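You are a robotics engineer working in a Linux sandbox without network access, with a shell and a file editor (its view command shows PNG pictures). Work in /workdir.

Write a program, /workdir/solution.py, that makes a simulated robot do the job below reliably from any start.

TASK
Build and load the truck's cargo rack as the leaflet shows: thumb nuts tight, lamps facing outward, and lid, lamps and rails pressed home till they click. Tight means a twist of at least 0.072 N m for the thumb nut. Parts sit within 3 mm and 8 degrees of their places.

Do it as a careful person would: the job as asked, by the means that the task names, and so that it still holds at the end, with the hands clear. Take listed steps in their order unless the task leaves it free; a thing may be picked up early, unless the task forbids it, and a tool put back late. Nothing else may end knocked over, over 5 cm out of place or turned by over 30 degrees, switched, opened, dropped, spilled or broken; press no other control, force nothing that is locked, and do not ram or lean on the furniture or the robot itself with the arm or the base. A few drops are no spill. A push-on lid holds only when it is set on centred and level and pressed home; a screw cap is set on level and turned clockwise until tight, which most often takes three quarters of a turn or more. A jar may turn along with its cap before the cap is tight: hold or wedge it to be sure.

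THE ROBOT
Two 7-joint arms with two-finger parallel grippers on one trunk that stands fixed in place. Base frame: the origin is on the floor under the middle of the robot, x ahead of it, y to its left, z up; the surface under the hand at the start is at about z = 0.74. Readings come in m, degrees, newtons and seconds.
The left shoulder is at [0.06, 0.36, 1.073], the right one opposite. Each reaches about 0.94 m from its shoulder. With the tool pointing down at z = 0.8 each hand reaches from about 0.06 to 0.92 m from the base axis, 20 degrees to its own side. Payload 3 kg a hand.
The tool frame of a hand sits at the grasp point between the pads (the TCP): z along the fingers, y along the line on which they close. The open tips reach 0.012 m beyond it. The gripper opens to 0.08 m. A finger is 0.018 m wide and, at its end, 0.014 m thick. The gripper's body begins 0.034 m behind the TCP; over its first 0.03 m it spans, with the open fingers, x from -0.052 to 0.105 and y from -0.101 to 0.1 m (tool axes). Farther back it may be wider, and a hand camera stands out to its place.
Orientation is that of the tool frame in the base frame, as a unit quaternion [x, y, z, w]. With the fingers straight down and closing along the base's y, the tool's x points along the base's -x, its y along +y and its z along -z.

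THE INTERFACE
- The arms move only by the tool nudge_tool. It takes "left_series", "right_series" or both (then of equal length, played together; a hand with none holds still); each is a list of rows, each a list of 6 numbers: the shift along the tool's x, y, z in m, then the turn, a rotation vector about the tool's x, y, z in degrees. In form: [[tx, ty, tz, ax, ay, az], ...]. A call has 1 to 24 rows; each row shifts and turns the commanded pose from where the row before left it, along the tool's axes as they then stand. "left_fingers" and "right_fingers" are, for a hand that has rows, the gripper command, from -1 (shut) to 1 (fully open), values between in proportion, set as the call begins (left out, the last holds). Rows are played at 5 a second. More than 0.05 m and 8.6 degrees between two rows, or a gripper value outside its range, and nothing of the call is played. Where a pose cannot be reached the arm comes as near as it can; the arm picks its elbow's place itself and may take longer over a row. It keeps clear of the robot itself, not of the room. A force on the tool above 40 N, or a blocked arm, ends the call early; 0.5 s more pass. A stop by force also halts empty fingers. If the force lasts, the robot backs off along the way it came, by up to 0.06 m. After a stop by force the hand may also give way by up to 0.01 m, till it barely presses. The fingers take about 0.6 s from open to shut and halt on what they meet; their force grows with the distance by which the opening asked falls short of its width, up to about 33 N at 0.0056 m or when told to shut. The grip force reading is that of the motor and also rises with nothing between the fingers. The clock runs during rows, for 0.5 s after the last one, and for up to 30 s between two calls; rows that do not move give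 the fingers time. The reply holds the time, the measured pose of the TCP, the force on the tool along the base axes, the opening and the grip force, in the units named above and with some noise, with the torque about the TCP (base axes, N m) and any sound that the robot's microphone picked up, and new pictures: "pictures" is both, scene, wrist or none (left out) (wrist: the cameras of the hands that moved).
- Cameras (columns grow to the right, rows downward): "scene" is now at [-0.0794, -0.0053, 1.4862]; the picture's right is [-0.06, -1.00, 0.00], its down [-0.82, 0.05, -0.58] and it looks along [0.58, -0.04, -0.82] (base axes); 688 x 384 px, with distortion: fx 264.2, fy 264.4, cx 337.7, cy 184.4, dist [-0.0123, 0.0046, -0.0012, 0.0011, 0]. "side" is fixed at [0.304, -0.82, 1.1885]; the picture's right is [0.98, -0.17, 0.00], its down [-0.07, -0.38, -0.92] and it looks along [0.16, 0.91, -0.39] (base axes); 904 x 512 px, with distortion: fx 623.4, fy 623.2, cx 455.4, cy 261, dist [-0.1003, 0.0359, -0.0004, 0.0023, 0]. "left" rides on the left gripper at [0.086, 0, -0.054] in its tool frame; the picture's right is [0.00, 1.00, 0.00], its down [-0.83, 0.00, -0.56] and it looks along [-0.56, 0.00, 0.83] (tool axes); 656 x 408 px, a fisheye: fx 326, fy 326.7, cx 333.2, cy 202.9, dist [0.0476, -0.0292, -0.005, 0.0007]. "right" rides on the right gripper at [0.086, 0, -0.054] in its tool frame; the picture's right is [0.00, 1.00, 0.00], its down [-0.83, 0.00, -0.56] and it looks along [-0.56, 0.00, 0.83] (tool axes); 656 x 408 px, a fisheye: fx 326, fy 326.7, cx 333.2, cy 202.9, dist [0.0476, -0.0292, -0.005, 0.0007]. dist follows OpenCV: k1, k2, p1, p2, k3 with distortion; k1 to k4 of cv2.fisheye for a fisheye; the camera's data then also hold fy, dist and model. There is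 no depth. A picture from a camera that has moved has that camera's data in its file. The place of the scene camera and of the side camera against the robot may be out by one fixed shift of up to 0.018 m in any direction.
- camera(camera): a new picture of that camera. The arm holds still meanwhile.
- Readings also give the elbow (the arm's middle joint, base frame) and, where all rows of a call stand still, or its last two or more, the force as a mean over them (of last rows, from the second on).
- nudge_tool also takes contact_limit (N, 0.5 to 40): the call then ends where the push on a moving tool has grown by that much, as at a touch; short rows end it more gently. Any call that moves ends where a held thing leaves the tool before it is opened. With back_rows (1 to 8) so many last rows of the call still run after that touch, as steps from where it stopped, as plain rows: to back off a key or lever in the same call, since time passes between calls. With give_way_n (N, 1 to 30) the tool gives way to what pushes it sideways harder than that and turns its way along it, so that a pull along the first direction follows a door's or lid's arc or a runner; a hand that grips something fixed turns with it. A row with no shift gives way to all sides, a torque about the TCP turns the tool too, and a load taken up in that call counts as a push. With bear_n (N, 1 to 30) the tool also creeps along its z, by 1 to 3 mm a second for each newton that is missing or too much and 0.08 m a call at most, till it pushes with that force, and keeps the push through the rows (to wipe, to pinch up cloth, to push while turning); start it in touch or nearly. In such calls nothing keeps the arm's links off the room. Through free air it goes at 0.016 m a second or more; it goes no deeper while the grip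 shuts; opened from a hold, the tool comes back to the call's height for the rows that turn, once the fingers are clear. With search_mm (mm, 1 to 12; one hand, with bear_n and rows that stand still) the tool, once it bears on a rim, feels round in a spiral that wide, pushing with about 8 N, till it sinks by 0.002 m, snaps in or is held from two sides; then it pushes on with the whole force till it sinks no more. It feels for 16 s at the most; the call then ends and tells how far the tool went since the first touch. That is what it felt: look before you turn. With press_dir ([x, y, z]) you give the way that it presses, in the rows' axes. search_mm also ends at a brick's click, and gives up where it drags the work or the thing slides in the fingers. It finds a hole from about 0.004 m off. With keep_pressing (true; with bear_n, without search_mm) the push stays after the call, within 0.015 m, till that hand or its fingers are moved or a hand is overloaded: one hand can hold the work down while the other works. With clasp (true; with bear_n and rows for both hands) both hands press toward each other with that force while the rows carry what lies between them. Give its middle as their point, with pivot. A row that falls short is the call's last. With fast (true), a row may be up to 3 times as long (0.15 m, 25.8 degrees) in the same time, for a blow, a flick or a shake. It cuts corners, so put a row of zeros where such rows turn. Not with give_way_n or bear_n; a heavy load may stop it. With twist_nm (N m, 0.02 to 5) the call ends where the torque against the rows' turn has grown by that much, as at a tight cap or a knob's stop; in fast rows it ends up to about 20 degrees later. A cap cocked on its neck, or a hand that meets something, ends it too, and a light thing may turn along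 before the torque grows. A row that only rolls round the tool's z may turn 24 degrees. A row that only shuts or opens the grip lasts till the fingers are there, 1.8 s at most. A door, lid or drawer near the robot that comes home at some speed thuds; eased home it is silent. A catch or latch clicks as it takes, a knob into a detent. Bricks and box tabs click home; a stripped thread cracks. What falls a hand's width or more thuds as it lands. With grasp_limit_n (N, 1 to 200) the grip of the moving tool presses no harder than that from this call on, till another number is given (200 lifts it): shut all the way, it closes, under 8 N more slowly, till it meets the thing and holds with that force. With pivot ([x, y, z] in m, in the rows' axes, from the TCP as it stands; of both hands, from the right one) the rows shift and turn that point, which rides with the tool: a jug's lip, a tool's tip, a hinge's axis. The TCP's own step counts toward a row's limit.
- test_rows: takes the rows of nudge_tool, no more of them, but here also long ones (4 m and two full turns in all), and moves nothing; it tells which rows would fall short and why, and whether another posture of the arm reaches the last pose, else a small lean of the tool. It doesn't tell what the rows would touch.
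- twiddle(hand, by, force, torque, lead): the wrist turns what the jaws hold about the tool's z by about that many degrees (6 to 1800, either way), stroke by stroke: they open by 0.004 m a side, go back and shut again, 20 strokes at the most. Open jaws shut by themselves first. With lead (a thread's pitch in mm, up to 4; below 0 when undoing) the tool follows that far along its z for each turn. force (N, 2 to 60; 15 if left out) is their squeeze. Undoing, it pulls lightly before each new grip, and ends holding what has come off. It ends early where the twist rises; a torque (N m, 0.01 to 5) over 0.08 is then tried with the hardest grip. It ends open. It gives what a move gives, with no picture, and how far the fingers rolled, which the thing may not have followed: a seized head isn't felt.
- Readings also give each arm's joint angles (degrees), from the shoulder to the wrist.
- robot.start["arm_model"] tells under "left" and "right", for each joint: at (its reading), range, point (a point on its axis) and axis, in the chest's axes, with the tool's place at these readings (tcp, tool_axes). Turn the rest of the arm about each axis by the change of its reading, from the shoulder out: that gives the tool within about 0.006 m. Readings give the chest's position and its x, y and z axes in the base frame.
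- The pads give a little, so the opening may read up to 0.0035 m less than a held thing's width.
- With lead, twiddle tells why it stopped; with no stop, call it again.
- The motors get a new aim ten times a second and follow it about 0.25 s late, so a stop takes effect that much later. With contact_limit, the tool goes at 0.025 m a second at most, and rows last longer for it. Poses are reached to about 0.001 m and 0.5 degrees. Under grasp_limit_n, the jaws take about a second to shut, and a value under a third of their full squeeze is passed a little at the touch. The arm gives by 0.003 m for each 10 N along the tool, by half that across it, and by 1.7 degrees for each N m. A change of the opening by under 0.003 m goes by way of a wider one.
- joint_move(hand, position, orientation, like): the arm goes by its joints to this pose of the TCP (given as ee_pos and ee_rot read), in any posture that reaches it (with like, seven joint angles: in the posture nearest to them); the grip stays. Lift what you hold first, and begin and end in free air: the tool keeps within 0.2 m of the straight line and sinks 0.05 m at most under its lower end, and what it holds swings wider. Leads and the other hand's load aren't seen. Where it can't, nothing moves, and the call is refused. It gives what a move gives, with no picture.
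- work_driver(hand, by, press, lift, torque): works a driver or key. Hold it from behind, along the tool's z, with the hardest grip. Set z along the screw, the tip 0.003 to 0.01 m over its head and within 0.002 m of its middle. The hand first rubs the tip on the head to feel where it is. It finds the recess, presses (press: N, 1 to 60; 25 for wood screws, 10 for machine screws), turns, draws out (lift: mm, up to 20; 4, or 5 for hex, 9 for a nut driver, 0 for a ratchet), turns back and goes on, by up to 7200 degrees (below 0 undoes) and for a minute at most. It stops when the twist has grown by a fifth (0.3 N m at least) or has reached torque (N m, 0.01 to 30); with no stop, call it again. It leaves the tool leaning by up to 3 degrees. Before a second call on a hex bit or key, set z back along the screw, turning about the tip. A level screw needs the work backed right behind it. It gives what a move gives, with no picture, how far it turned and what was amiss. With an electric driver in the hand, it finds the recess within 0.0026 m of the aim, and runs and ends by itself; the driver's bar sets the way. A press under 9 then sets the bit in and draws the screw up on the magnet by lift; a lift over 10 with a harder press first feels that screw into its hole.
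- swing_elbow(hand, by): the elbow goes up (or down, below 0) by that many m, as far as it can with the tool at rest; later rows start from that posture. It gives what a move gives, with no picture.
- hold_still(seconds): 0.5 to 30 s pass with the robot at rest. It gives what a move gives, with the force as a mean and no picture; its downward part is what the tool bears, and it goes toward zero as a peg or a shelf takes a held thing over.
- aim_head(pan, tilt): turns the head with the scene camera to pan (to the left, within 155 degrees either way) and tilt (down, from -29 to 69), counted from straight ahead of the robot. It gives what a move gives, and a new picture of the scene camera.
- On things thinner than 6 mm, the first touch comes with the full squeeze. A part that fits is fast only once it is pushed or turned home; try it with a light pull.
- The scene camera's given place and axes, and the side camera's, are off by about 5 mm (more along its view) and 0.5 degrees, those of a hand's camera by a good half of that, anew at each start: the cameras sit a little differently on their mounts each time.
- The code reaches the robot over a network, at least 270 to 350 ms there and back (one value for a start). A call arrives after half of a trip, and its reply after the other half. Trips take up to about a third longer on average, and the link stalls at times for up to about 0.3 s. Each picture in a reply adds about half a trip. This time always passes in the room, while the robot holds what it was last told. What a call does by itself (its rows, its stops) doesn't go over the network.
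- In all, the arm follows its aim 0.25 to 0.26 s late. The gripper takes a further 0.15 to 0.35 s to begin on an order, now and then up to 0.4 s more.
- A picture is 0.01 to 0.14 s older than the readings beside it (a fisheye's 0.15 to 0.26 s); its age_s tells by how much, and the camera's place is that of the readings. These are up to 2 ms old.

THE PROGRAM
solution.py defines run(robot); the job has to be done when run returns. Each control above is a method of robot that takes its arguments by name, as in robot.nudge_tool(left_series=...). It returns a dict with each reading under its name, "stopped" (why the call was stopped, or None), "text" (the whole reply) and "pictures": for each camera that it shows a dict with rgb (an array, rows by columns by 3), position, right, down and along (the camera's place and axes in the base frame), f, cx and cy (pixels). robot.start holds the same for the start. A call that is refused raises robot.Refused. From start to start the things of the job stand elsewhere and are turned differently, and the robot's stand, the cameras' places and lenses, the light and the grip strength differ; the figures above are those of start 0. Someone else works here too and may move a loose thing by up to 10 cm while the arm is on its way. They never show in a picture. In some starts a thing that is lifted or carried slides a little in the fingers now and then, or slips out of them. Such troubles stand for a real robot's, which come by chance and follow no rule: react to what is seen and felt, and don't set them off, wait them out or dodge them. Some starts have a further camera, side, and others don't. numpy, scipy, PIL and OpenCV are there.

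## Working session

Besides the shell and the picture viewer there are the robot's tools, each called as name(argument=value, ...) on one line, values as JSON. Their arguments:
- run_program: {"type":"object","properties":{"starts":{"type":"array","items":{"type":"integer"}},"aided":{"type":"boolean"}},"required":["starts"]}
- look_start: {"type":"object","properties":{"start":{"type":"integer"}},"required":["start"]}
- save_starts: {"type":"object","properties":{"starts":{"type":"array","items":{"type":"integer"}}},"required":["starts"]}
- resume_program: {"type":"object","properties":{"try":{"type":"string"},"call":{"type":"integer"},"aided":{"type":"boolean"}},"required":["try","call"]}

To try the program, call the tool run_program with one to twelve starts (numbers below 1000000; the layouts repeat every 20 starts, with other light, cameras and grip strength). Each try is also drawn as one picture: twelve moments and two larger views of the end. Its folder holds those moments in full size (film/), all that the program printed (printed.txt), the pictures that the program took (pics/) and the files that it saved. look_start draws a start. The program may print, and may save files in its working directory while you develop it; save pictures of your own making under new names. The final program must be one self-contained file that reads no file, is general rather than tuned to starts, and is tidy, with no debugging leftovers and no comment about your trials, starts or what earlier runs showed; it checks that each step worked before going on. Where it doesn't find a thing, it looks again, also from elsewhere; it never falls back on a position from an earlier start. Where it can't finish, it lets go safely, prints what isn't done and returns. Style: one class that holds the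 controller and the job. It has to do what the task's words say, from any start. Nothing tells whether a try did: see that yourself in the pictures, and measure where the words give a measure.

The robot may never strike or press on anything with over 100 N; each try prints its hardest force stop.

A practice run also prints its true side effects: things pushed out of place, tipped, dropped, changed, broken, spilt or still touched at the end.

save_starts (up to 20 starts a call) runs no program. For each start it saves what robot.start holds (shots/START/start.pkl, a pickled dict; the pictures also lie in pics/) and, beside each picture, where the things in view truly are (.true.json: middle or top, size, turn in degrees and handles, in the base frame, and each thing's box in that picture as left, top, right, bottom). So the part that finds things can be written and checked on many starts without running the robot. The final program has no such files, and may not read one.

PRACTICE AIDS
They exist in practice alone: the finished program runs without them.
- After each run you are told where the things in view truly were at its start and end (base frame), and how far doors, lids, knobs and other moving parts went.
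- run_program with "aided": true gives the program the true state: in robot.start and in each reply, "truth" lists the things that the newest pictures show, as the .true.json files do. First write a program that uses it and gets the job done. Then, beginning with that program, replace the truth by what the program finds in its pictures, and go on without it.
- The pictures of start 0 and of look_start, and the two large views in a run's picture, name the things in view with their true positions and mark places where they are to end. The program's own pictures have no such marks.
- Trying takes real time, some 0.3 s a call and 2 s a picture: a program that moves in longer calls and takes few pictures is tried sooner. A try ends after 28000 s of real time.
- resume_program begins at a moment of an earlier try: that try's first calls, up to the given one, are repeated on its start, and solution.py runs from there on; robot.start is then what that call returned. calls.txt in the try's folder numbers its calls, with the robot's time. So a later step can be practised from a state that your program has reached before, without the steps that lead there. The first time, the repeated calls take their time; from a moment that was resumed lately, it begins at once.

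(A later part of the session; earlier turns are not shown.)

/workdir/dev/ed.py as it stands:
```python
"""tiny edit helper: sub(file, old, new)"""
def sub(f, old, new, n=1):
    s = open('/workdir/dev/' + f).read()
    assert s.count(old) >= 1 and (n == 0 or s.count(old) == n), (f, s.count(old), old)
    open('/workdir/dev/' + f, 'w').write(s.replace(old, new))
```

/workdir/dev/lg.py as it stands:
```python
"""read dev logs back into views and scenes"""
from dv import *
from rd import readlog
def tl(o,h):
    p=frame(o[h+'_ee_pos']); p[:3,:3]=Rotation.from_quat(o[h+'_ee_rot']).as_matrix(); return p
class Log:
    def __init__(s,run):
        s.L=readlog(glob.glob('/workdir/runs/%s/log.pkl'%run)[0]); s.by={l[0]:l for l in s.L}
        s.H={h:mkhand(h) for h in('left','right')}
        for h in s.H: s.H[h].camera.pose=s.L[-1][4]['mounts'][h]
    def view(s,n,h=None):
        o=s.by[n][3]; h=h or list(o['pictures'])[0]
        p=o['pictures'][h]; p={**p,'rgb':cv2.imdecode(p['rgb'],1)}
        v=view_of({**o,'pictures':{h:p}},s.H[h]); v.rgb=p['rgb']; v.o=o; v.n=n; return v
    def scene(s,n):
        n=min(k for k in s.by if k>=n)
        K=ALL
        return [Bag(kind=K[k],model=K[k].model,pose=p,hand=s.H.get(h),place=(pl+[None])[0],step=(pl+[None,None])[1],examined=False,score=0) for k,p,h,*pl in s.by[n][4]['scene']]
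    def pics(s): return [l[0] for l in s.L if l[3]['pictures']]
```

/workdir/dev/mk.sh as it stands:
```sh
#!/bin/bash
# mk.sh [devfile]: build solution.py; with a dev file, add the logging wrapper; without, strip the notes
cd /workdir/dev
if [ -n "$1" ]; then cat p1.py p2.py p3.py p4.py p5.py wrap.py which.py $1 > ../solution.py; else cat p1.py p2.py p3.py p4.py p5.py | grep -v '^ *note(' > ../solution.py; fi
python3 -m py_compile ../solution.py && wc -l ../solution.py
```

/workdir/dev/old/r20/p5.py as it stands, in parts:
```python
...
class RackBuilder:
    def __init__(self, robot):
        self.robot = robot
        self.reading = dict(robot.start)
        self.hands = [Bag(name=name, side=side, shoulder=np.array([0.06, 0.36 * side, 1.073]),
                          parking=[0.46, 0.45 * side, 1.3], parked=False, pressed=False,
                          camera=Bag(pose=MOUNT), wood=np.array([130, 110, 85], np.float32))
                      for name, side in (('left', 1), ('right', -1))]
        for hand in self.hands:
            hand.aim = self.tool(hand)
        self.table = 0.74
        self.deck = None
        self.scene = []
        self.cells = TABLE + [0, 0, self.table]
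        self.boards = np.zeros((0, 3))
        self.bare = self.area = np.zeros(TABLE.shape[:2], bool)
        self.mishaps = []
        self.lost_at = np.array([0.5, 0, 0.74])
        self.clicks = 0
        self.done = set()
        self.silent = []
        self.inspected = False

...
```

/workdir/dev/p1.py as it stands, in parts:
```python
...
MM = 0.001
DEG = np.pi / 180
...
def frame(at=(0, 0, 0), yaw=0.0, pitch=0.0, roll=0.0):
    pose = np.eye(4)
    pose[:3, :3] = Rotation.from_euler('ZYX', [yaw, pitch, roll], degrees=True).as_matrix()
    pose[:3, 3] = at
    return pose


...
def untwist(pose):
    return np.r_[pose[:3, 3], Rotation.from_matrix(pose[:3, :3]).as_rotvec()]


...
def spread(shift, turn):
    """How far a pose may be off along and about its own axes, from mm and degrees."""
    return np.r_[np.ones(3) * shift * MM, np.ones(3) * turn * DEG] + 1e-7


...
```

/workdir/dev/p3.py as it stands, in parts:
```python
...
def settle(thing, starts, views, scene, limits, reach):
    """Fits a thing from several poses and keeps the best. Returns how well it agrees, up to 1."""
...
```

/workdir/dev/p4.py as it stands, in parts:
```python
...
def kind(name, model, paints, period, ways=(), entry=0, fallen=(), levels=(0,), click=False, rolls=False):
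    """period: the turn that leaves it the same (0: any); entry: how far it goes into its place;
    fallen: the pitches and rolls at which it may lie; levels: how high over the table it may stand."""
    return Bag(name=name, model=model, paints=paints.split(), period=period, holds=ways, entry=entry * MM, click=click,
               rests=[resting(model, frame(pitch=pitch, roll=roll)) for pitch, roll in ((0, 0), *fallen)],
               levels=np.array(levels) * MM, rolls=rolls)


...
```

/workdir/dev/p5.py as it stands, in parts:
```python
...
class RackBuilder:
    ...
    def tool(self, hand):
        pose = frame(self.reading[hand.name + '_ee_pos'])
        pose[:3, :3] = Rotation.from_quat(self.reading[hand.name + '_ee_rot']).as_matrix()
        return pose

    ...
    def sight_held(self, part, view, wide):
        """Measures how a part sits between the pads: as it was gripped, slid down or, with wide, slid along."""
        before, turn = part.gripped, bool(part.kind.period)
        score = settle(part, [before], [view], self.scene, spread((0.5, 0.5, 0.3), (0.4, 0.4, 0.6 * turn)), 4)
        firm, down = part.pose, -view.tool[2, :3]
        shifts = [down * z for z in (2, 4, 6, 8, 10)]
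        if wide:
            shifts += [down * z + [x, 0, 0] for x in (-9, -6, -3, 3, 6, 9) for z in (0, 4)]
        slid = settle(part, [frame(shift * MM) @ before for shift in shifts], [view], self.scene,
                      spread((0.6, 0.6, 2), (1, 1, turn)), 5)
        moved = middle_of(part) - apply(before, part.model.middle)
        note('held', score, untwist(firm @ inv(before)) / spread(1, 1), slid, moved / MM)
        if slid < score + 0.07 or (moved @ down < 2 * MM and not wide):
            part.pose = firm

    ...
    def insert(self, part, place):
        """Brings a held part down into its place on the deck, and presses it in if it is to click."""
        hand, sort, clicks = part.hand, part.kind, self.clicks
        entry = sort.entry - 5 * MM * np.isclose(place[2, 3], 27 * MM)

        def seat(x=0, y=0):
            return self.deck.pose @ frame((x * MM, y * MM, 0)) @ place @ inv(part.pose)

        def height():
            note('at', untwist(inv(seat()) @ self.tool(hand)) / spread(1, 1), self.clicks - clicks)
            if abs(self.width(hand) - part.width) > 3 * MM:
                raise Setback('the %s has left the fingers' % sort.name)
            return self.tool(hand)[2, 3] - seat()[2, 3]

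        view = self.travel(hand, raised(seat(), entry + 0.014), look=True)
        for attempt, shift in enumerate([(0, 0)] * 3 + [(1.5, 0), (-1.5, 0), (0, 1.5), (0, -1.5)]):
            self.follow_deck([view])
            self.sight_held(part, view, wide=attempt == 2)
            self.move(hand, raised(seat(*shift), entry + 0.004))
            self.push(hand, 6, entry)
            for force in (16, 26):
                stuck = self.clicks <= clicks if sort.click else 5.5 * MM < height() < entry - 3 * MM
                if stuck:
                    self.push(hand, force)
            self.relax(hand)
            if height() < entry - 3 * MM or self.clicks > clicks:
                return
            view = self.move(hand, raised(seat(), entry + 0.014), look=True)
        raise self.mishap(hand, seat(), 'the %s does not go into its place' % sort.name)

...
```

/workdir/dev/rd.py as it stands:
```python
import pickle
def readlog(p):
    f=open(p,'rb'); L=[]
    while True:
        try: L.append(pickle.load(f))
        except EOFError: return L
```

```bash
cd /workdir/dev; export OMP_NUM_THREADS=1 OPENBLAS_NUM_THREADS=1; cat > hs1.py <<'E'
from lg import *
def test(run,ns):
    L=Log(run); before=[t for t in L.scene(ns[0]) if t.hand][0].pose
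    for n in ns:
        v=L.view(n); sc=L.scene(n+1); part=[t for t in sc if t.hand][0]; used=part.pose; turn=bool(part.kind.period); down=-v.tool[2,:3]
        t0=time.time(); s1=settle(part,[frame(down*z*MM)@before for z in (2,4,6,8,10)],[v],sc,spread((.6,.6,2),(1,1,turn)),5); p1=part.pose; t1=time.time()
        s2=settle(part,[frame((x*MM,0,0),pitch=p)@p1 for x in (-3,0,3) for p in (-5,0,5)],[v],sc,spread((.6,.6,2),(1,1,turn)),5); p2=part.pose
        f=lambda p:'%s pitch %.1f'%(np.round((p[:3,3]-before[:3,3])/MM,1),untwist(p@inv(before))[4]/DEG)
        print(run,n,part.kind.name,'| used',f(used),'| %.2f'%s1,f(p1),'| %.2f'%s2,f(p2),'%.1f %.1f s'%(t1-t0,time.time()-t1))
test('021_start88',[170,174,178,182,186]); test('020_start61',[126,130,134]); test('019_start75',[235,239])
def first(run,n):
    L=Log(run); return [m for m in L.pics() if m>n+1][0]
for run,n in [('021_start83',200),('021_start85',232),('021_start90',157),('020_start71',203),('020_start69',259),('020_start67',477),('020_start61',22),('019_start75',34),('019_start70',227),('019_start68',247),('019_start63',176)]: test(run,[first(run,n)])
E
python3 hs1.py
```

```text
021_start88 170 green can | used [1.9 0.8 8.9] pitch 0.1 | 0.28 [1.9 0.8 8.9] pitch 0.1 | 0.30 [-5.   2.   9.3] pitch -7.2 0.7 1.0 s
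021_start88 174 green can | used [2.4 0.3 7.8] pitch -0.7 | 0.27 [2.4 0.3 7.8] pitch -0.7 | 0.35 [-5.7 -0.3  9.5] pitch -7.5 0.6 1.0 s
021_start88 178 green can | used [ 0.2 -0.4  9. ] pitch 0.1 | 0.30 [ 0.2 -0.4  9. ] pitch 0.1 | 0.31 [-4.2  0.3  9.6] pitch -4.4 0.6 1.0 s
021_start88 182 green can | used [-1.5 -1.   9.5] pitch -1.1 | 0.36 [-1.5 -1.   9.5] pitch -1.1 | 0.36 [-1.5 -1.   9.5] pitch -1.1 0.6 0.9 s
021_start88 186 green can | used [-2.1 -1.8  9.7] pitch -1.5 | 0.39 [-2.1 -1.8  9.7] pitch -1.5 | 0.40 [-1.9 -2.1  9.5] pitch -1.6 0.6 0.9 s
020_start61 126 red can | used [-0.6  0.1 -0.7] pitch -0.6 | 0.29 [ 1.5 -0.4  2.3] pitch 3.1 | 0.39 [-0.9  0.2 -0.7] pitch -1.3 0.8 1.1 s
020_start61 130 red can | used [-1.   0.5 11.2] pitch -1.3 | 0.35 [-1.   0.5 11.2] pitch -1.3 | 0.37 [-3.4 -0.6 11.6] pitch -3.6 0.8 1.1 s
020_start61 134 red can | used [-0.2 -0.  11.6] pitch 0.5 | 0.37 [-0.2 -0.  11.6] pitch 0.5 | 0.41 [-2.5 -0.7 11.6] pitch -2.6 0.8 1.1 s
019_start75 235 tool chest | used [ 2.9 -0.5  3.2] pitch 0.6 | 0.35 [ 3.4 -0.5  2.9] pitch 1.7 | 0.36 [ 4.2 -0.3  2.4] pitch 2.5 1.2 1.7 s
019_start75 239 tool chest | used [ 0.8 -1.1  4.3] pitch -0.7 | 0.34 [ 0.2 -1.   4.7] pitch -0.6 | 0.34 [ 0.  -1.   4.7] pitch -0.7 1.2 1.6 s
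021_start83 204 lid | used [-0.9 -0.1  3.9] pitch -1.0 | 0.61 [-0.9 -0.1  3.9] pitch -1.0 | 0.61 [-1.  -0.1  4. ] pitch -1.1 0.5 0.7 s
021_start85 236 cool box | used [-2.   0.   4.5] pitch -0.3 | 0.25 [-2.   0.   4.5] pitch -0.3 | 0.26 [-3.  -0.2  5.1] pitch -0.7 0.7 1.0 s
021_start90 163 blue can | used [1.4 0.6 3.2] pitch 2.7 | 0.36 [1.4 0.6 3.2] pitch 2.7 | 0.36 [1.6 0.9 3. ] pitch 2.9 0.4 0.6 s
020_start71 207 lid | used [-0.1 -0.   2.4] pitch -0.8 | 0.56 [-0.1 -0.   2.4] pitch -0.8 | 0.56 [ 0.  -0.1  2.4] pitch -0.7 0.8 1.2 s
020_start69 263 cool box | used [-1.  -0.1  3.4] pitch -0.6 | 0.32 [-1.  -0.1  3.4] pitch -0.6 | 0.33 [-1.3 -0.2  3.5] pitch -0.8 1.0 1.4 s
020_start67 481 gas bottle | used [ 0.  -0.1  1.9] pitch 0.7 | 0.44 [-0.6  0.1  2.7] pitch 1.7 | 0.45 [-0.9  0.1  2.8] pitch 1.6 0.6 0.9 s
020_start61 26 sand ladder | used [-0.6 -0.1  4.4] pitch 0.2 | 0.55 [-0.4 -0.   4.7] pitch -0.3 | 0.56 [-0.4 -0.   4.7] pitch -0.3 0.6 0.8 s
019_start75 38 thumb nut | used [ 0.1 -0.1  2.2] pitch 0.4 | 0.40 [ 0.1 -0.1  2.2] pitch 0.4 | 0.42 [ 0.2 -0.1  2.3] pitch 2.5 0.4 0.6 s
019_start70 231 cool box | used [-1.5  0.4  0.8] pitch 0.3 | 0.26 [-2.4  0.3  4.4] pitch -0.7 | 0.27 [-1.8  0.2  4.7] pitch 0.4 0.9 1.3 s
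019_start68 251 extinguisher | used [ 0.4 -0.   3.5] pitch -2.5 | 0.43 [ 0.4 -0.   3.5] pitch -2.5 | 0.43 [ 0.6 -0.1  3. ] pitch -3.3 0.6 0.8 s
019_start63 180 red can | used [ 0.6 -0.4 -0.8] pitch 0.2 | 0.38 [-0.3 -0.6  1. ] pitch -2.2 | 0.37 [-0.5 -0.6  1. ] pitch -2.4 0.7 1.1 s
```

```bash
cd /workdir/dev; export OMP_NUM_THREADS=1 OPENBLAS_NUM_THREADS=1; python3 - <<'E'
from ed import sub
sub('p5.py','''        """Measures how a part sits between the pads: as it was gripped, slid down or, with wide, slid along."""''',
'''        """Measures how a part sits between the pads: as it was gripped, slid down or, with wide, slid any way."""''')
sub('p5.py','''        firm, down = part.pose, -view.tool[2, :3]
        shifts = [down * z for z in (2, 4, 6, 8, 10)]
        if wide:
            shifts += [down * z + [x, 0, 0] for x in (-9, -6, -3, 3, 6, 9) for z in (0, 4)]
        slid = settle(part, [frame(shift * MM) @ before for shift in shifts], [view], self.scene,
                      spread((0.6, 0.6, 2), (1, 1, turn)), 5)
''','''        firm, down, limits = part.pose, -view.tool[2, :3], spread((0.6, 0.6, 2), (1, 1, turn))
        slid = settle(part, [frame(down * z * MM) @ before for z in (2, 4, 6, 8, 10)], [view], self.scene, limits, 5)
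        if wide:
            starts = [frame((x * MM, 0, 0), pitch=pitch) @ pose
                      for pose, x, pitch in product((before, part.pose), (-8, -4, 0, 4, 8), (-6, 0, 6))]
            slid = settle(part, starts, [view], self.scene, limits, 5)
''')
sub('p5.py','[(0, 0)] * 3 + [(1.5, 0)','[(0, 0)] * 4 + [(1.5, 0)')
sub('p5.py','wide=attempt == 2','wide=attempt in (2, 3)')
E
sed -i 's/self.mishaps/self.shunned/' *.py; python3 pl3.py | cut -c1-250; ./mk.sh xr.py
```

```text
020_start61 lamp [ 0.39 -0.14  0.75] True aside 82 (4s) drag 0 -4 (2s) (array([ -3.47, -19.7 ,   0.  ]), 'right', np.float64(20.0), np.float64(0.031352935213756816))
020_start67 green can [0.82 0.25 0.75] True aside 75 (1s) drag 0 1 (0s) (array([ 6.95, 39.39,  0.  ]), 'left', np.float64(20.0), np.float64(0.027740835909049966))
020_start67 rail [0.78 0.07 0.74] False aside 82 (0s) drag 0 8 (0s) (array([-6.95, 39.39,  0.  ]), 'left', np.float64(0.0), np.float64(0.019839742311150266))
020_start69 lamp [ 0.42 -0.22  0.75] True aside 82 (4s) drag 0 -9 (1s) (array([ -3.47, -19.7 ,   0.  ]), 'right', np.float64(0.0), np.float64(0.03273265893708932))
020_start72 thumb nut [0.62 0.37 0.75] True aside 76 (3s) drag 3 -16 (1s) (array([-20.  , -34.64,   0.  ]), 'left', np.float64(0.0), np.float64(0.03401002721953206))
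1917 ../solution.py
```

resume_program(try="020_start72", call=40, aided=true)

```text
start 72: the program ran to its end; ended at 374 s after 60 calls; force stops 0; side effects: none; picture: runs/023_start72/film.png
truly, at the start (base frame, m): cargo rack deck middle [0.583, 0.026, 0.762], turned -93.0 degrees; sand ladder middle [0.469, 0.225, 0.752], turned -92.0 degrees; sand ladder middle [0.531, 0.223, 0.752], turned -92.0 degrees; red jerry can middle [0.735, 0.159, 0.764], turned -118.0 degrees; green jerry can middle [0.508, 0.313, 0.764], turned 156.0 degrees; blue jerry can middle [0.671, 0.254, 0.764], turned 24.0 degrees; model cool box middle [0.454, 0.089, 0.755], turned -117.0 degrees; model gas bottle middle [0.795, -0.22, 0.763], turned 99.0 degrees; model fire extinguisher middle [0.458, -0.195, 0.763], turned -177.0 degrees; model tool chest middle [0.439, -0.147, 0.751], turned 121.0 degrees; thumb nut middle [0.47, -0.031, 0.748], turned 94.0 degrees; thumb nut middle [0.61, 0.185, 0.748], turned 168.0 degrees; cool box lid middle [0.444, -0.266, 0.747], turned -172.0 degrees; model spot lamp middle [0.717, -0.2, 0.757], turned -35.0 degrees; model spot lamp middle [0.522, -0.166, 0.757], turned -10.0 degrees; model spot lamp middle [0.539, -0.207, 0.757], turned 179.0 degrees
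truly, at the end (base frame, m): cargo rack deck middle [0.582, 0.025, 0.762], turned -92.0 degrees; sand ladder middle [0.615, 0.038, 0.764], turned -92.0 degrees; sand ladder middle [0.615, 0.038, 0.769], turned -92.0 degrees; red jerry can middle [0.735, 0.159, 0.764], turned -118.0 degrees; green jerry can middle [0.508, 0.313, 0.764], turned 156.0 degrees; blue jerry can middle [0.671, 0.254, 0.764], turned 24.0 degrees; model cool box middle [0.454, 0.089, 0.755], turned -117.0 degrees; model gas bottle middle [0.795, -0.22, 0.763], turned 99.0 degrees; model fire extinguisher middle [0.458, -0.195, 0.763], turned -177.0 degrees; model tool chest middle [0.439, -0.147, 0.751], turned 121.0 degrees; thumb nut middle [0.47, -0.031, 0.748], turned 94.0 degrees; thumb nut middle [0.617, 0.073, 0.785], turned -81.0 degrees; cool box lid middle [0.444, -0.266, 0.747], turned -172.0 degrees; model spot lamp middle [0.717, -0.2, 0.757], turned -35.0 degrees; model spot lamp middle [0.522, -0.166, 0.757], turned -10.0 degrees; model spot lamp middle [0.539, -0.207, 0.757], turned 179.0 degrees
step 2 True
```

```bash
cd /workdir/dev; grep -v 'known' ../runs/023_start72/trace.txt | awk '/^[0-9]/{n=$1} n>=10' | cut -c1-190 | grep -v 'elbow\|swing\|test_' | head -70
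```

```text
10 t166/34 nudge left=10 right=10 fast=True picture=wrist fingers=1 fingers=1 -> [677.0,100.6,1041.0] F[0.07,-0.07,0.07] M[-0.01,0.02,0.02] w80.0 q3,7=[17,25]
      ## deck 0.7147 [0.08 0.29 0.124 0.01 0.00 0.03]
11 t189/63 nudge right=11 fast=True -> [459.6,-449.8,1300.9] F[-0.2,0.9,-0.9] M[0.01,-0.02,-0.02] w79.9 q3,7=[-8,-10]
12 t192/67 nudge left=14 fast=True picture=wrist fingers=1.0 -> [619.6,368.5,866.2] F[0.07,0.04,0.07] M[-0.01,0.02,-0.04] w80.0 q3,7=[28,-121]
13 t196/71 nudge left=11 fast=True picture=wrist fingers=1.0 -> [617.5,367.9,865.4] F[0.31,-0.01,0.15] M[-0.03,-0.01,0.01] w80.0 q3,7=[13,-40]
14 t199/74 nudge left=11 fast=True picture=wrist fingers=1.0 -> [618.3,368.8,865.7] F[0.07,-0.24,0.15] M[-0.01,-0.01,-0.03] w80.0 q3,7=[-2,42]
      ## examine thumb nut [0.618 0.368 0.753] [0.493 619 371 751 -0.999 -0.01 -0.05] [0.484 619 370 752 0.995 0.0971 -0.03] [0.376 617 368 752 -0.05 0.168 -0.984]
      ## DRAG thumb nut left 2.352 [-20 -34.6 0] [0.622 0.364 0.774] 0
15 t222/105 nudge left=10 fast=True fingers=-1.0 -> [622.0,364.1,790.4] F[-0.3,-0.6,0.6] M[0.01,-0.05,0.01] w0.3 q3,7=[-8,83]
16 t225/108 nudge left=8 contact=2 -> [621.6,363.7,773.6] F[0.1,-0.9,1.1] M[0.0,-0.01,0.0] w0.3 q3,7=[-7,83] | stopped in row 8 (left hand): CONTACT
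17 t230/112 nudge left=22 bear_n=3 press_d=[-0.0,-0.0,1.0] -> [601.9,330.0,764.9] F[0.2,-0.5,-0.3] M[-0.02,0.01,-0.03] w0.3 q3,7=[-7,86]
18 t232/113 nudge left=5 -> [600.5,330.1,862.6] F[-0.2,0.6,0.8] M[0.01,0.02,0.0] w0.3 q3,7=[-10,89]
19 t238/118 nudge left=23 fast=True picture=wrist fingers=1.0 -> [599.8,335.2,866.9] F[0.02,-0.15,0.23] M[-0.02,-0.02,-0.01] w79.8 q3,7=[24,-123]
20 t241/122 nudge left=11 fast=True picture=wrist fingers=1.0 -> [599.8,335.2,867.7] F[-0.15,0.29,-0.25] M[-0.01,0.01,0.01] w79.8 q3,7=[10,-41]
21 t244/125 nudge left=11 fast=True picture=wrist fingers=1.0 -> [599.1,335.4,866.3] F[-0.12,-0.11,0.07] M[-0.02,0.01,0.03] w79.8 q3,7=[-3,42]
      ## examine thumb nut [0.599 0.336 0.751] [0.549 606 357 748 -0.02 -0.02 -0.999] [0.298 606 357 743 0.03 0.00 1] [0.207 605 360 748 -0.975 0.01 -0.224]
      ## PART thumb nut right 29.58 [0.606 0.357 0.756] [180 0 0]
      ## way relay steady to [0.704 -0.141 0.74] 0 w 21.97 [-0.02 0.01 2]
26 t269/157 nudge left=14 fast=True picture=wrist fingers=-0.2 -> [606.6,357.1,866.6] F[-0.19,0.07,0.24] M[-0.02,-0.03,-0.02] w32.3 q3,7=[16,-80]
      ## look 0.5608 [0.342 0.07 0.163 -0.441 -0.05 0.03]
27 t271/160 nudge left=5 picture=wrist -> [605.4,357.3,815.1] F[-0.02,-0.12,0.31] M[0.0,-0.02,-0.01] w32.3 q3,7=[13,-77]
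      ## check 0.4429 [-0.234 0.337 -0.346 0.03 -0.01 -0.67] thumb nut
28 t276/162 nudge left=24 contact=3 -> [605.9,358.2,756.9] F[0.3,-0.2,-0.7] M[0.02,0.0,-0.02] w32.3 q3,7=[10,-75]
29 t278/163 nudge left=2 fingers=-1.0 -> [605.9,358.2,756.8] F[-0.06,-0.1,0.04] M[-0.03,-0.03,0.0] w20.7 q3,7=[10,-75]
      ## grip -1.273 [-1.03 -0.765 2.72 -0.112 -0.129 0.0967]
30 t280/167 nudge left=7 picture=wrist -> [605.9,355.0,868.3] F[0.26,-0.2,-0.11] M[-0.03,-0.02,0.01] w20.7 q3,7=[16,-79]
      ## held 0.3772 [-0.953 -0.03 -0.06 -0.01 0.145 -0.00] 0.3513 [-1.21 -0.116 0.245]
31 t284/169 nudge left=12 fast=True -> [410.9,6.8,970.5] F[1.1,-0.8,-1.8] M[0.01,0.0,-0.01] w20.7 q3,7=[38,-71]
32 t288/173 nudge right=18 fast=True fingers=-0.2 -> [412.0,-47.1,973.2] F[-0.8,0.2,0.5] M[0.01,0.03,0.01] w32.0 q3,7=[-100,-123]
33 t292/175 nudge right=15 contact=3 -> [410.8,-7.9,971.9] F[-0.7,0.6,-0.5] M[0.02,0.0,-0.01] w32.0 q3,7=[-100,-123]
34 t294/177 nudge right=2 fingers=-1.0 -> [411.4,-8.6,971.8] F[1.66,0.02,0.33] M[-0.03,0.01,0.0] w21.3 q3,7=[-100,-123]
      ## grip -0.5 [1.3 -1.44 -1.27 0.09 0.112 0.124]
35 t296/179 nudge left=2 fingers=-0.2 -> [411.3,6.6,970.1] F[-0.73,-0.2,0.15] M[-0.01,-0.03,-0.01] w31.8 q3,7=[38,-71]
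36 t297/180 nudge left=4 -> [412.6,76.4,970.3] F[0.0,0.9,0.0] M[-0.02,-0.01,0.01] w31.8 q3,7=[33,-70]
37 t301/183 nudge left=15 fast=True -> [458.8,450.4,1298.3] F[0.1,-0.6,0.9] M[0.04,0.0,-0.03] w31.8 q3,7=[24,-24]
      ## unwind 0.304
38 t302/184 nudge right=2 -> [410.5,-8.2,990.9] F[-0.5,0.7,0.0] M[-0.03,-0.02,0.02] w21.3 q3,7=[-97,-121]
39 t307/188 joint hand=right positio=[0.46,-0.45,1.3] orienta=[0,1,0,0] like=[-13,-25,0,110,0,95,-13] -> [460.3,-449.9,1299.8] F[-0.1,-0.1,-0.4] M[0.02,0.01,0.04] w21.3 q3,7=[0,-12]
40 t312/192 nudge right=21 fast=True -> [705.0,-139.3,781.8] F[0.0,-0.6,-0.2] M[0.02,0.01,0.0] w21.3 q3,7=[11,-19]
41 t316/195 nudge right=12 contact=2.5 -> [706.1,-139.4,754.3] F[0.2,0.4,0.1] M[-0.01,-0.01,0.0] w21.3 q3,7=[10,-18] | stopped in row 12 (right hand): CONTACT
42 t317/196 nudge right=2 fingers=-0.22 -> [706.1,-139.4,754.3] F[-0.04,0.21,-0.2] M[0.0,0.01,-0.03] w31.3 q3,7=[10,-18]
43 t319/197 nudge right=5 -> [703.2,-140.3,864.6] F[0.5,-0.6,0.2] M[-0.02,-0.01,0.02] w31.3 q3,7=[13,-20]
44 t322/199 nudge right=9 fast=True picture=wrist fingers=1.0 -> [704.7,-141.8,865.9] F[0.36,-0.22,-0.02] M[0.0,0.02,-0.01] w80.0 q3,7=[0,43]
45 t325/202 nudge right=11 fast=True picture=wrist fingers=1.0 -> [705.2,-141.9,865.3] F[-0.16,0.15,0.01] M[0.01,0.0,0.01] w80.0 q3,7=[16,-38]
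46 t328/205 nudge right=11 fast=True picture=wrist fingers=1.0 -> [704.5,-141.7,865.1] F[-0.1,0.2,0.25] M[0.0,0.02,0.02] w80.0 q3,7=[31,-118]
      ## examine thumb nut [0.704 -0.141 0.748] [0.651 705 -141 749 0.01 -0.04 0.999] [0.587 705 -140 754 -0.01 -0.06 -0.998] [0.493 704 -142 750 -0.534 0.04 0.845]
      ## PART thumb nut right 4.061 [0.705 -0.141 0.74] [0.00 0.00 0.03]
      ## way alone steady to [0.618 0.07 0.772] 0.02756 w 21.8 [-0.00 -0.00 16]
49 t342/222 nudge right=9 fast=True picture=wrist fingers=-0.2 -> [705.2,-141.4,865.7] F[0.04,-0.04,0.24] M[0.03,0.04,0.0] w32.1 q3,7=[20,-61]
      ## look 0.6565 [-0.288 0.457 -0.00 -0.00 -0.00 0.00]
50 t344/225 nudge right=5 picture=wrist -> [704.4,-140.6,813.2] F[0.08,0.26,-0.28] M[-0.02,0.02,-0.02] w32.1 q3,7=[19,-60]
      ## check 0.6247 [0.594 0.203 -0.173 -0.14 0.02 0.07] thumb nut
51 t349/229 nudge right=24 contact=3 -> [704.9,-140.5,757.2] F[-0.1,0.2,-0.6] M[0.04,0.0,0.02] w32.1 q3,7=[17,-60]
52 t351/230 nudge right=2 fingers=-1.0 -> [704.8,-140.5,757.1] F[-0.17,-0.07,-0.18] M[0.03,0.02,0.0] w20.9 q3,7=[17,-60]
      ## grip -0.9 [-0.216 -0.146 0.917 -0.00 0.162 0.162]
53 t356/237 nudge right=18 picture=wrist -> [616.4,72.3,818.4] F[-0.15,-0.06,-0.44] M[0.0,0.0,-0.02] w20.9 q3,7=[20,-39]
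      ## deck 0.6215 [-0.962 -0.06 -0.08 0.01 0.00 -0.103]
      ## held 0.5456 [-0.715 -0.08 0.15 -0.04 0.498 0.00] 0.5445 [-0.703 -0.07 0.202]
54 t358/240 nudge right=2 -> [616.6,73.5,808.2] F[0.1,-0.3,-0.2] M[-0.01,-0.01,-0.02] w20.9 q3,7=[20,-39]
55 t361/246 nudge right=14 bear_n=6 give_wa=1 press_d=[0.01,0.0,1.0] -> [617.1,73.6,793.7] F[-0.33,-0.09,3.27] M[0.0,0.05,-0.01] w20.9 q3,7=[19,-39]
      ## at [0.337 0.35 -4.54 -0.18 -0.224 0.05] 0
      ## at [0.337 0.35 -4.54 -0.18 -0.224 0.05] 0
56 t364/250 nudge right=6 bear_n=1.5 give_wa=1 press_d=[0.01,-0.0,1.0] -> [616.8,73.3,793.8] F[0.32,0.03,1.62] M[0.01,-0.02,0.03] w20.9 q3,7=[20,-39]
      ## at [0.649 0.636 -4.65 -0.18 -0.224 0.05] 0
57 t365/252 nudge right=2 fingers=-0.36 -> [616.8,73.3,793.7] F[0.03,0.01,0.29] M[0.01,-0.02,0.01] w26.0 q3,7=[20,-39]
58 t367/255 nudge right=6 picture=wrist -> [616.6,74.4,865.7] F[0.18,0.14,0.13] M[-0.01,0.01,-0.01] w26.0 q3,7=[22,-40]
      ## deck 0.6355 [1.28 -0.906 -0.09 0.01 -0.00 0.113]
      ## check 0.5639 [0.156 0.936 3.35 -0.09 0.01 -0.897] thumb nut
59 t370/256 nudge right=2 fingers=-0.2 -> [617.1,74.4,866.0] F[0.06,0.15,0.11] M[-0.01,-0.03,0.01] w31.8 q3,7=[22,-40]
60 t374/259 nudge right=19 fast=True -> [459.5,-449.1,1302.1] F[0.1,-0.3,0.0] M[0.01,0.01,-0.03] w31.8 q3,7=[0,-12]
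```

resume_program(try="020_start69", call=40, aided=true)

```text
start 69: the program ran to its end; ended at 778 s after 135 calls; force stops 0; side effects: none; picture: runs/024_start69/film.png
truly, at the start (base frame, m): cargo rack deck middle [0.49, -0.089, 0.762], turned -90.0 degrees; sand ladder middle [0.411, 0.107, 0.752], turned -90.0 degrees; sand ladder middle [0.473, 0.107, 0.752], turned -90.0 degrees; red jerry can middle [0.415, -0.247, 0.764], turned -66.0 degrees; green jerry can middle [0.598, 0.084, 0.764], turned 10.0 degrees; blue jerry can middle [0.66, 0.113, 0.764], turned 12.0 degrees; model cool box middle [0.472, -0.364, 0.755], turned -12.0 degrees; model gas bottle middle [0.332, -0.183, 0.763], turned 100.0 degrees; model fire extinguisher middle [0.346, -0.23, 0.763], turned -54.0 degrees; model tool chest middle [0.554, -0.372, 0.751], turned 34.0 degrees; thumb nut middle [0.568, 0.225, 0.748], turned -140.0 degrees; thumb nut middle [0.521, 0.106, 0.748], turned -8.0 degrees; cool box lid middle [0.663, -0.282, 0.747], turned 79.0 degrees; model spot lamp middle [0.367, 0.049, 0.757], turned 85.0 degrees; model spot lamp middle [0.321, -0.008, 0.757], turned 6.0 degrees; model spot lamp middle [0.333, -0.333, 0.757], turned -38.0 degrees
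truly, at the end (base frame, m): cargo rack deck middle [0.49, -0.089, 0.762], turned -90.0 degrees; sand ladder middle [0.523, -0.075, 0.764], turned -89.0 degrees; sand ladder middle [0.524, -0.075, 0.769], turned -89.0 degrees; red jerry can middle [0.415, -0.247, 0.764], turned -66.0 degrees; green jerry can middle [0.598, 0.084, 0.764], turned 10.0 degrees; blue jerry can middle [0.66, 0.113, 0.764], turned 12.0 degrees; model cool box middle [0.472, -0.364, 0.755], turned -12.0 degrees; model gas bottle middle [0.332, -0.183, 0.763], turned 100.0 degrees; model fire extinguisher middle [0.346, -0.23, 0.763], turned -54.0 degrees; model tool chest middle [0.554, -0.372, 0.751], turned 34.0 degrees; thumb nut middle [0.523, -0.039, 0.785], turned -57.0 degrees; thumb nut middle [0.521, 0.106, 0.748], turned -8.0 degrees; cool box lid middle [0.663, -0.282, 0.747], turned 79.0 degrees; model spot lamp middle [0.367, 0.049, 0.757], turned 85.0 degrees; model spot lamp middle [0.321, -0.008, 0.757], turned 6.0 degrees; model spot lamp middle [0.333, -0.333, 0.757], turned -38.0 degrees
Setback: the hand met something short of the thumb nut.
Setback: the hand met something short of the thumb nut.
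Setback: stopped in row 7 (left hand): the held thing left the tool; the commanded pose is now the measured one.
step 2 True
```

```bash
cd /workdir/dev; grep -v 'known' ../runs/024_start69/trace.txt | awk '/^[0-9]/{n=$1} n>=10' | grep '##\|contact\|bear\|stopped\|joint' | cut -c1-200 | grep -v 'elbow\|swing\|test_\|## deck\|## at' | head -90
```

```text
      ## examine thumb nut [0.506 0.01 0.763] [0.454 507 9.18 770 -0.156 0.616 -0.772] [0.37 504 8.63 766 -0.587 -0.06 0.807] [0.355 505 8.2 763 -0.131 0.222 0.966]
      ## PART thumb nut left 82.69 [0.512 0.01 0.776] [141 0 50.6]
      ## way alone unsteady to [0.342 -0.08 0.751] 90 w 21.97 [-10.6 0.01 6.36]
      ## look 0.4994 [0.441 0.07 0.5 0.06 -0.151 -0.01]
      ## check 0.4785 [0.56 -0.156 -0.121 -0.01 -0.151 -0.281] thumb nut
19 t252/222 nudge left=15 contact=3 -> [498.9,8.8,782.2] F[0.2,0.6,0.2] M[-0.03,-0.04,0.02] w36.7 q3,7=[7,46] | stopped in row 15 (left hand): CONTACT
      ## SETBACK the hand met something short of the thumb nut
      ## examine thumb nut [0.506 0.01 0.767] [0.367 507 8.86 770 -0.597 -0.179 -0.782] [0.283 506 10.1 763 0.211 -0.115 0.971] [0.274 507 10.3 767 -0.712 -0.06 0.699]
      ## PART thumb nut right 85.16 [0.512 0.01 0.776] [141 0 51.4]
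      ## way alone unsteady to [0.542 0.07 0.751] 90 w 21.97 [-10.6 0.01 6.22]
      ## look 0.4629 [0.394 0.316 0.329 -0.111 -0.09 -0.03]
      ## check 0.455 [0.703 -0.741 -0.247 -0.01 -0.203 -0.06] thumb nut
36 t358/356 nudge right=15 contact=3 -> [500.2,8.9,781.5] F[-0.4,0.3,1.3] M[-0.04,-0.03,0.0] w36.9 q3,7=[8,48] | stopped in row 15 (right hand): CONTACT
      ## SETBACK the hand met something short of the thumb nut
      ## examine thumb nut [0.506 0.01 0.767] [0.356 503 9.14 766 -0.685 0.01 0.728] [0.328 506 8.14 764 -0.222 -0.01 0.975] [0.327 505 7.55 769 0.224 -0.391 -0.892]
      ## examine thumb nut [0.523 -0.04 0.864] [0.351 503 9.1 766 -0.652 0.02 0.758] [0.317 505 7.56 770 0.524 0.19 -0.831] [0.296 507 10.3 767 -0.977 -0.00 -0.215]
      ## examine thumb nut [0.49 -0.09 0.74] [-0.0975 460 -116 765 0.686 -0.676 -0.268] [-0.101 523 -39.7 775 0.174 0.02 0.984]
      ## PART thumb nut left 26.19 [0.498 0.01 0.76] [43.2 15 28.2]
      ## way alone unsteady to [0.575 0.195 0.74] 0 w 21.92 [-10.9 0.03 19]
      ## look 0.4609 [-0.04 -0.247 -0.444 -0.06 -0.422 0.08]
      ## check 0.3422 [-0.141 0.163 -1.31 0.01 -0.03 0.02] thumb nut
61 t506/543 nudge left=14 contact=3 -> [502.6,9.3,781.5] F[-0.2,-0.3,0.3] M[-0.03,0.01,0.01] w36.8 q3,7=[-21,-164]
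      ## grip -1.316 [-0.298 0.371 0.536 -0.241 0.01 -0.02]
63 t510/546 nudge left=6 contact=2.5 -> [503.4,9.0,796.5] F[-0.2,0.6,-0.3] M[0.0,-0.03,0.03] w20.6 q3,7=[-22,-164]
65 t517/554 nudge left=12 contact=2.5 -> [574.4,184.7,755.6] F[0.0,-0.6,-0.5] M[-0.02,0.01,0.03] w20.4 q3,7=[-48,-74]
      ## examine thumb nut [0.575 0.195 0.748] [0.618 574 196 748 0.02 -0.02 -1] [0.394 574 196 742 -0.01 -0.00 1] [0.29 573 197 743 -0.533 -0.00 0.846]
      ## PART thumb nut right 21.1 [0.574 0.196 0.756] [180 0 0]
      ## way relay steady to [0.662 0.03 0.74] 0 w 21.97 [-0.00 0.01 3.25]
      ## look 0.6769 [-0.326 -0.39 0.152 0.102 -0.381 -0.03]
      ## check 0.5296 [-0.01 0.485 0.386 -0.05 -0.125 -0.377] thumb nut
78 t576/628 nudge left=24 contact=3 -> [573.9,195.3,752.4] F[-0.7,0.1,0.2] M[0.01,-0.03,-0.02] w32.4 q3,7=[-6,-41] | stopped in row 24 (left hand): CONTACT
      ## grip -1.466 [0.436 -0.166 0.166 -0.01 -0.08 0.113]
80 t581/633 nudge left=7 picture=wrist -> [572.8,195.5,864.2] F[0.03,-0.45,0.2] M[0.02,0.02,0.0] w0.3 q3,7=[-10,-37] | stopped in row 7 (left hand): the held thing left the tool; the commanded pose is
      ## SETBACK stopped in row 7 (left hand): the held thing left the tool; the commanded pose is now the measured one
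      ## examine thumb nut [0.528 0.16 0.751] [0.63 527 161 751 -1 -0.00 -0.01] [0.44 525 160 750 -0.69 0.06 0.721] [0.416 525 160 749 -0.137 0.168 0.976]
      ## PART thumb nut right 36.3 [0.533 0.166 0.751] [90 15 0]
      ## way relay steady to [0.665 0.03 0.74] 0 w 21.97 [-7.02 0.01 -0.411]
      ## look 0.6781 [0.456 0.111 0.748 -0.02 0.01 0.02]
      ## check 0.5307 [-0.402 0.169 0.272 -0.03 -0.06 -0.267] thumb nut
103 t682/747 nudge left=23 contact=3 -> [534.3,165.9,757.5] F[0.2,-0.1,-0.7] M[0.0,0.0,-0.02] w32.1 q3,7=[20,-126]
      ## grip -1.366 [-1.09 -0.586 0.232 0.03 -0.219 -0.05]
      ## held 0.3037 [-0.03 -0.00 0.232 -0.09 0.639 -0.34] 0.2942 [2.16 0.104 -0.228]
108 t696/760 nudge right=14 contact=3 -> [410.6,-11.8,973.9] F[0.7,0.6,-0.7] M[0.02,-0.02,0.0] w32.0 q3,7=[53,-39]
      ## grip -1.3 [0.274 -0.778 -0.276 0.143 -0.262 0.207]
114 t713/775 nudge right=12 contact=2.5 -> [664.8,26.9,763.3] F[0.1,-0.7,0.6] M[0.02,0.01,0.0] w20.5 q3,7=[31,-84] | stopped in row 12 (right hand): CONTACT
      ## examine thumb nut [0.665 0.03 0.748] [0.629 665 26.5 748 -0.01 0.01 1] [0.548 664 26.6 754 -0.00 0.02 -1] [0.498 663 26.3 751 -0.956 -0.00 -0.294]
      ## PART thumb nut left 4.228 [0.665 0.03 0.74] [0.00 0.00 0.04]
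      ## way alone steady to [0.523 -0.04 0.772] 0.04419 w 21.8 [-0.00 0.00 16]
      ## look 0.7092 [-0.166 0.344 -0.00 -0.00 0.00 0.00]
      ## check 0.6935 [-0.269 0.04 -0.158 -0.03 -0.04 2.24] thumb nut
126 t753/811 nudge left=24 contact=3 -> [665.4,26.7,754.8] F[0.3,0.7,0.4] M[0.03,-0.03,0.01] w32.2 q3,7=[0,-4]
      ## grip -0.6 [0.45 -0.795 -0.684 0.08 -0.143 0.06]
      ## held 0.4549 [-0.373 -0.06 -0.392 0.01 0.195 0.00] 0.4314 [0.527 -0.203 -0.814]
130 t765/828 nudge left=14 bear_n=6 give_wa=1 press_d=[0.0,-0.0,1.0] -> [523.1,-39.6,791.6] F[-0.21,0.53,3.26] M[0.02,-0.05,-0.04] w21.2 q3,7=[12,-40]
131 t767/831 nudge left=6 bear_n=1.5 give_wa=1 press_d=[-0.0,0.0,1.0] -> [523.1,-39.6,791.6] F[0.97,0.23,2.26] M[-0.02,-0.15,-0.03] w21.2 q3,7=[12,-40]
      ## check 0.6574 [-0.459 0.05 4.01 -0.04 -0.05 0.804] thumb nut
```

resume_program(try="020_start67", call=199, aided=true)

```text
start 67: the program ran to its end; ended at 1245 s after 93 calls; force stops 0; side effects: none; picture: runs/025_start67/film.png
truly, at the start (base frame, m): cargo rack deck middle [0.588, 0.047, 0.762], turned -89.0 degrees; sand ladder middle [0.482, 0.29, 0.752], turned -100.0 degrees; sand ladder middle [0.543, 0.279, 0.752], turned -100.0 degrees; red jerry can middle [0.721, 0.224, 0.764], turned -56.0 degrees; green jerry can middle [0.551, 0.381, 0.764], turned 24.0 degrees; blue jerry can middle [0.793, 0.371, 0.764], turned -7.0 degrees; model cool box middle [0.45, 0.11, 0.755], turned -37.0 degrees; model gas bottle middle [0.699, -0.233, 0.763], turned 75.0 degrees; model fire extinguisher middle [0.472, -0.078, 0.763], turned 52.0 degrees; model tool chest middle [0.753, -0.107, 0.751], turned 73.0 degrees; thumb nut middle [0.635, 0.258, 0.748], turned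 44.0 degrees; thumb nut middle [0.478, 0.2, 0.748], turned -158.0 degrees; cool box lid middle [0.51, -0.142, 0.747], turned -89.0 degrees; model spot lamp middle [0.416, -0.06, 0.757], turned -137.0 degrees; model spot lamp middle [0.621, -0.279, 0.757], turned 148.0 degrees; model spot lamp middle [0.743, -0.159, 0.757], turned 118.0 degrees
truly, at the end (base frame, m): cargo rack deck middle [0.587, 0.048, 0.762], turned -89.0 degrees; sand ladder middle [0.619, 0.063, 0.769], turned -89.0 degrees; sand ladder middle [0.619, 0.062, 0.764], turned -89.0 degrees; red jerry can middle [0.757, 0.355, 0.764], turned -45.0 degrees; green jerry can middle [0.898, 0.283, 0.748], turned 129.0 degrees; blue jerry can middle [0.622, 0.145, 0.778], turned -89.0 degrees; model cool box middle [0.45, 0.11, 0.755], turned -37.0 degrees; model gas bottle middle [0.699, -0.233, 0.763], turned 75.0 degrees; model fire extinguisher middle [0.472, -0.078, 0.763], turned 52.0 degrees; model tool chest middle [0.753, -0.107, 0.751], turned 73.0 degrees; thumb nut middle [0.618, 0.099, 0.785], turned 47.0 degrees; thumb nut middle [0.62, 0.027, 0.785], turned 167.0 degrees; cool box lid middle [0.51, -0.142, 0.747], turned -89.0 degrees; model spot lamp middle [0.416, -0.06, 0.757], turned -137.0 degrees; model spot lamp middle [0.621, -0.279, 0.757], turned 148.0 degrees; model spot lamp middle [0.743, -0.159, 0.757], turned 118.0 degrees
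Setback: the green can has moved.
Setback: no green can is in sight.
Setback: no green can is in sight.
Setback: no green can is in sight.
Setback: no green can is in sight.
Setback: no green can is in sight.
step 5 False
```

resume_program(try="021_start82", call=232, aided=true)

```text
start 82: the program ran to its end; ended at 994 s after 71 calls; force stops 0; side effects: none; picture: runs/026_start82/film.png
truly, at the start (base frame, m): cargo rack deck middle [0.599, 0.032, 0.762], turned -89.0 degrees; sand ladder middle [0.575, 0.236, 0.752], turned -85.0 degrees; sand ladder middle [0.636, 0.242, 0.752], turned -85.0 degrees; red jerry can middle [0.464, 0.089, 0.764], turned 81.0 degrees; green jerry can middle [0.542, 0.325, 0.764], turned 7.0 degrees; blue jerry can middle [0.481, 0.019, 0.764], turned 139.0 degrees; model cool box middle [0.497, -0.187, 0.755], turned -100.0 degrees; model gas bottle middle [0.497, -0.292, 0.763], turned -9.0 degrees; model fire extinguisher middle [0.738, -0.193, 0.763], turned -167.0 degrees; model tool chest middle [0.787, -0.256, 0.751], turned -11.0 degrees; thumb nut middle [0.509, 0.203, 0.748], turned 42.0 degrees; thumb nut middle [0.733, 0.258, 0.748], turned 77.0 degrees; cool box lid middle [0.47, -0.058, 0.747], turned -145.0 degrees; model spot lamp middle [0.43, 0.012, 0.757], turned -157.0 degrees; model spot lamp middle [0.753, -0.102, 0.757], turned -77.0 degrees; model spot lamp middle [0.736, -0.29, 0.757], turned 117.0 degrees
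truly, at the end (base frame, m): cargo rack deck middle [0.598, 0.033, 0.762], turned -88.0 degrees; sand ladder middle [0.631, 0.048, 0.764], turned -88.0 degrees; sand ladder middle [0.631, 0.048, 0.769], turned -89.0 degrees; red jerry can middle [0.556, 0.128, 0.778], turned -87.0 degrees; green jerry can middle [0.594, 0.129, 0.778], turned -88.0 degrees; blue jerry can middle [0.632, 0.131, 0.778], turned -88.0 degrees; model cool box middle [0.565, 0.064, 0.769], turned -88.0 degrees; model gas bottle middle [0.497, -0.292, 0.763], turned -9.0 degrees; model fire extinguisher middle [0.738, -0.193, 0.763], turned -167.0 degrees; model tool chest middle [0.627, -0.035, 0.765], turned -88.0 degrees; thumb nut middle [0.629, 0.084, 0.78], turned 63.0 degrees; thumb nut middle [0.632, 0.012, 0.78], turned 3.0 degrees; cool box lid middle [0.565, 0.064, 0.786], turned -88.0 degrees; model spot lamp middle [0.43, 0.012, 0.757], turned -157.0 degrees; model spot lamp middle [0.753, -0.102, 0.757], turned -77.0 degrees; model spot lamp middle [0.736, -0.29, 0.757], turned 117.0 degrees
step 9 True
```

resume_program(try="020_start61", call=286, aided=true)

```text
start 61: the program ran to its end; ended at 1129 s after 25 calls; force stops 0; side effects: none; picture: runs/027_start61/film.png
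truly, at the start (base frame, m): cargo rack deck middle [0.453, -0.006, 0.762], turned -92.0 degrees; sand ladder middle [0.287, 0.235, 0.752], turned -97.0 degrees; sand ladder middle [0.348, 0.227, 0.752], turned -97.0 degrees; red jerry can middle [0.533, 0.178, 0.764], turned -171.0 degrees; green jerry can middle [0.611, 0.148, 0.764], turned 92.0 degrees; blue jerry can middle [0.326, 0.108, 0.764], turned 13.0 degrees; model cool box middle [0.328, -0.199, 0.755], turned -85.0 degrees; model gas bottle middle [0.399, -0.228, 0.763], turned -64.0 degrees; model fire extinguisher middle [0.581, -0.179, 0.763], turned 28.0 degrees; model tool chest middle [0.315, -0.117, 0.751], turned -133.0 degrees; thumb nut middle [0.338, -0.059, 0.748], turned -143.0 degrees; thumb nut middle [0.539, 0.274, 0.748], turned 6.0 degrees; cool box lid middle [0.454, -0.284, 0.747], turned -94.0 degrees; model spot lamp middle [0.408, -0.167, 0.757], turned 15.0 degrees; model spot lamp middle [0.551, -0.299, 0.757], turned 140.0 degrees; model spot lamp middle [0.595, -0.121, 0.757], turned 42.0 degrees
truly, at the end (base frame, m): cargo rack deck middle [0.452, -0.005, 0.762], turned -91.0 degrees; sand ladder middle [0.486, 0.008, 0.769], turned -91.0 degrees; sand ladder middle [0.485, 0.008, 0.764], turned -91.0 degrees; red jerry can middle [0.417, 0.092, 0.778], turned -93.0 degrees; green jerry can middle [0.454, 0.091, 0.778], turned -91.0 degrees; blue jerry can middle [0.492, 0.09, 0.778], turned -92.0 degrees; model cool box middle [0.422, 0.027, 0.769], turned -91.0 degrees; model gas bottle middle [0.418, -0.034, 0.777], turned -146.0 degrees; model fire extinguisher middle [0.417, -0.077, 0.777], turned -92.0 degrees; model tool chest middle [0.479, -0.075, 0.765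], turned -92.0 degrees; thumb nut middle [0.487, 0.044, 0.785], turned -90.0 degrees; thumb nut middle [0.485, -0.028, 0.785], turned 57.0 degrees; cool box lid middle [0.422, 0.027, 0.786], turned -91.0 degrees; model spot lamp middle [0.387, -0.144, 0.748], turned -93.0 degrees; model spot lamp middle [0.551, -0.299, 0.757], turned 140.0 degrees; model spot lamp middle [0.595, -0.121, 0.757], turned 42.0 degrees
step 12 True
```

```bash
cd /workdir/dev; grep -v 'known' ../runs/025_start67/trace.txt | awk '/^[0-9]/{n=$1} n>=8' | grep '##\|contact\|bear\|stopped\|joint' | cut -c1-220 | grep -v 'elbow\|swing\|test_\|## deck\|## at' | head -50
```

```text
      ## PART green can left 124 [0.805 0.238 0.75] [90 0 2.66]
      ## way alone steady to [0.642 0.294 0.748] 90 w 46 [-0.312 6.76 23]
      ## look 0.5408 [0.405 -1.3 -0.399 0.487 -0.02 -0.13]
      ## check -0.3242 [0.04 0.08 -2.29 -0.02 -0.03 -1.15] green can
      ## SETBACK the green can has moved
      ## examine green can [0.898 0.282 0.75]
      ## examine green can [0.757 0.354 0.865] [0.136 841 282 803 0.492 0.726 -0.481]
      ## examine green can [0.587 0.05 0.741] [-0.365 617 133 780 0.429 0.376 -0.821]
      ## SETBACK no green can is in sight
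      ## examine green can [0.898 0.282 0.75]
      ## examine green can [0.757 0.354 0.865] [0.102 841 283 805 -0.585 -0.725 -0.364]
      ## examine green can [0.587 0.05 0.741] [-0.38 604 128 789 -0.736 0.286 0.613]
      ## SETBACK no green can is in sight
      ## examine green can [0.898 0.282 0.749]
      ## examine green can [0.757 0.354 0.865] [0.0977 832 276 799 -0.45 -0.725 -0.521]
      ## examine green can [0.587 0.05 0.741] [-0.358 616 133 781 0.525 0.221 -0.822]
      ## SETBACK no green can is in sight
      ## examine green can [0.9 0.282 0.748]
      ## examine green can [0.757 0.354 0.865] [0.08 833 276 799 0.496 0.719 -0.486]
      ## examine green can [0.587 0.05 0.741] [-0.394 614 131 775 0.328 -0.06 -0.943]
      ## SETBACK no green can is in sight
      ## examine green can [0.9 0.282 0.748]
      ## examine green can [0.757 0.354 0.865] [0.09 831 276 799 -0.438 -0.728 -0.528]
      ## examine green can [0.587 0.05 0.741] [-0.141 616 140 785 0.806 0.515 0.291]
      ## SETBACK no green can is in sight
```

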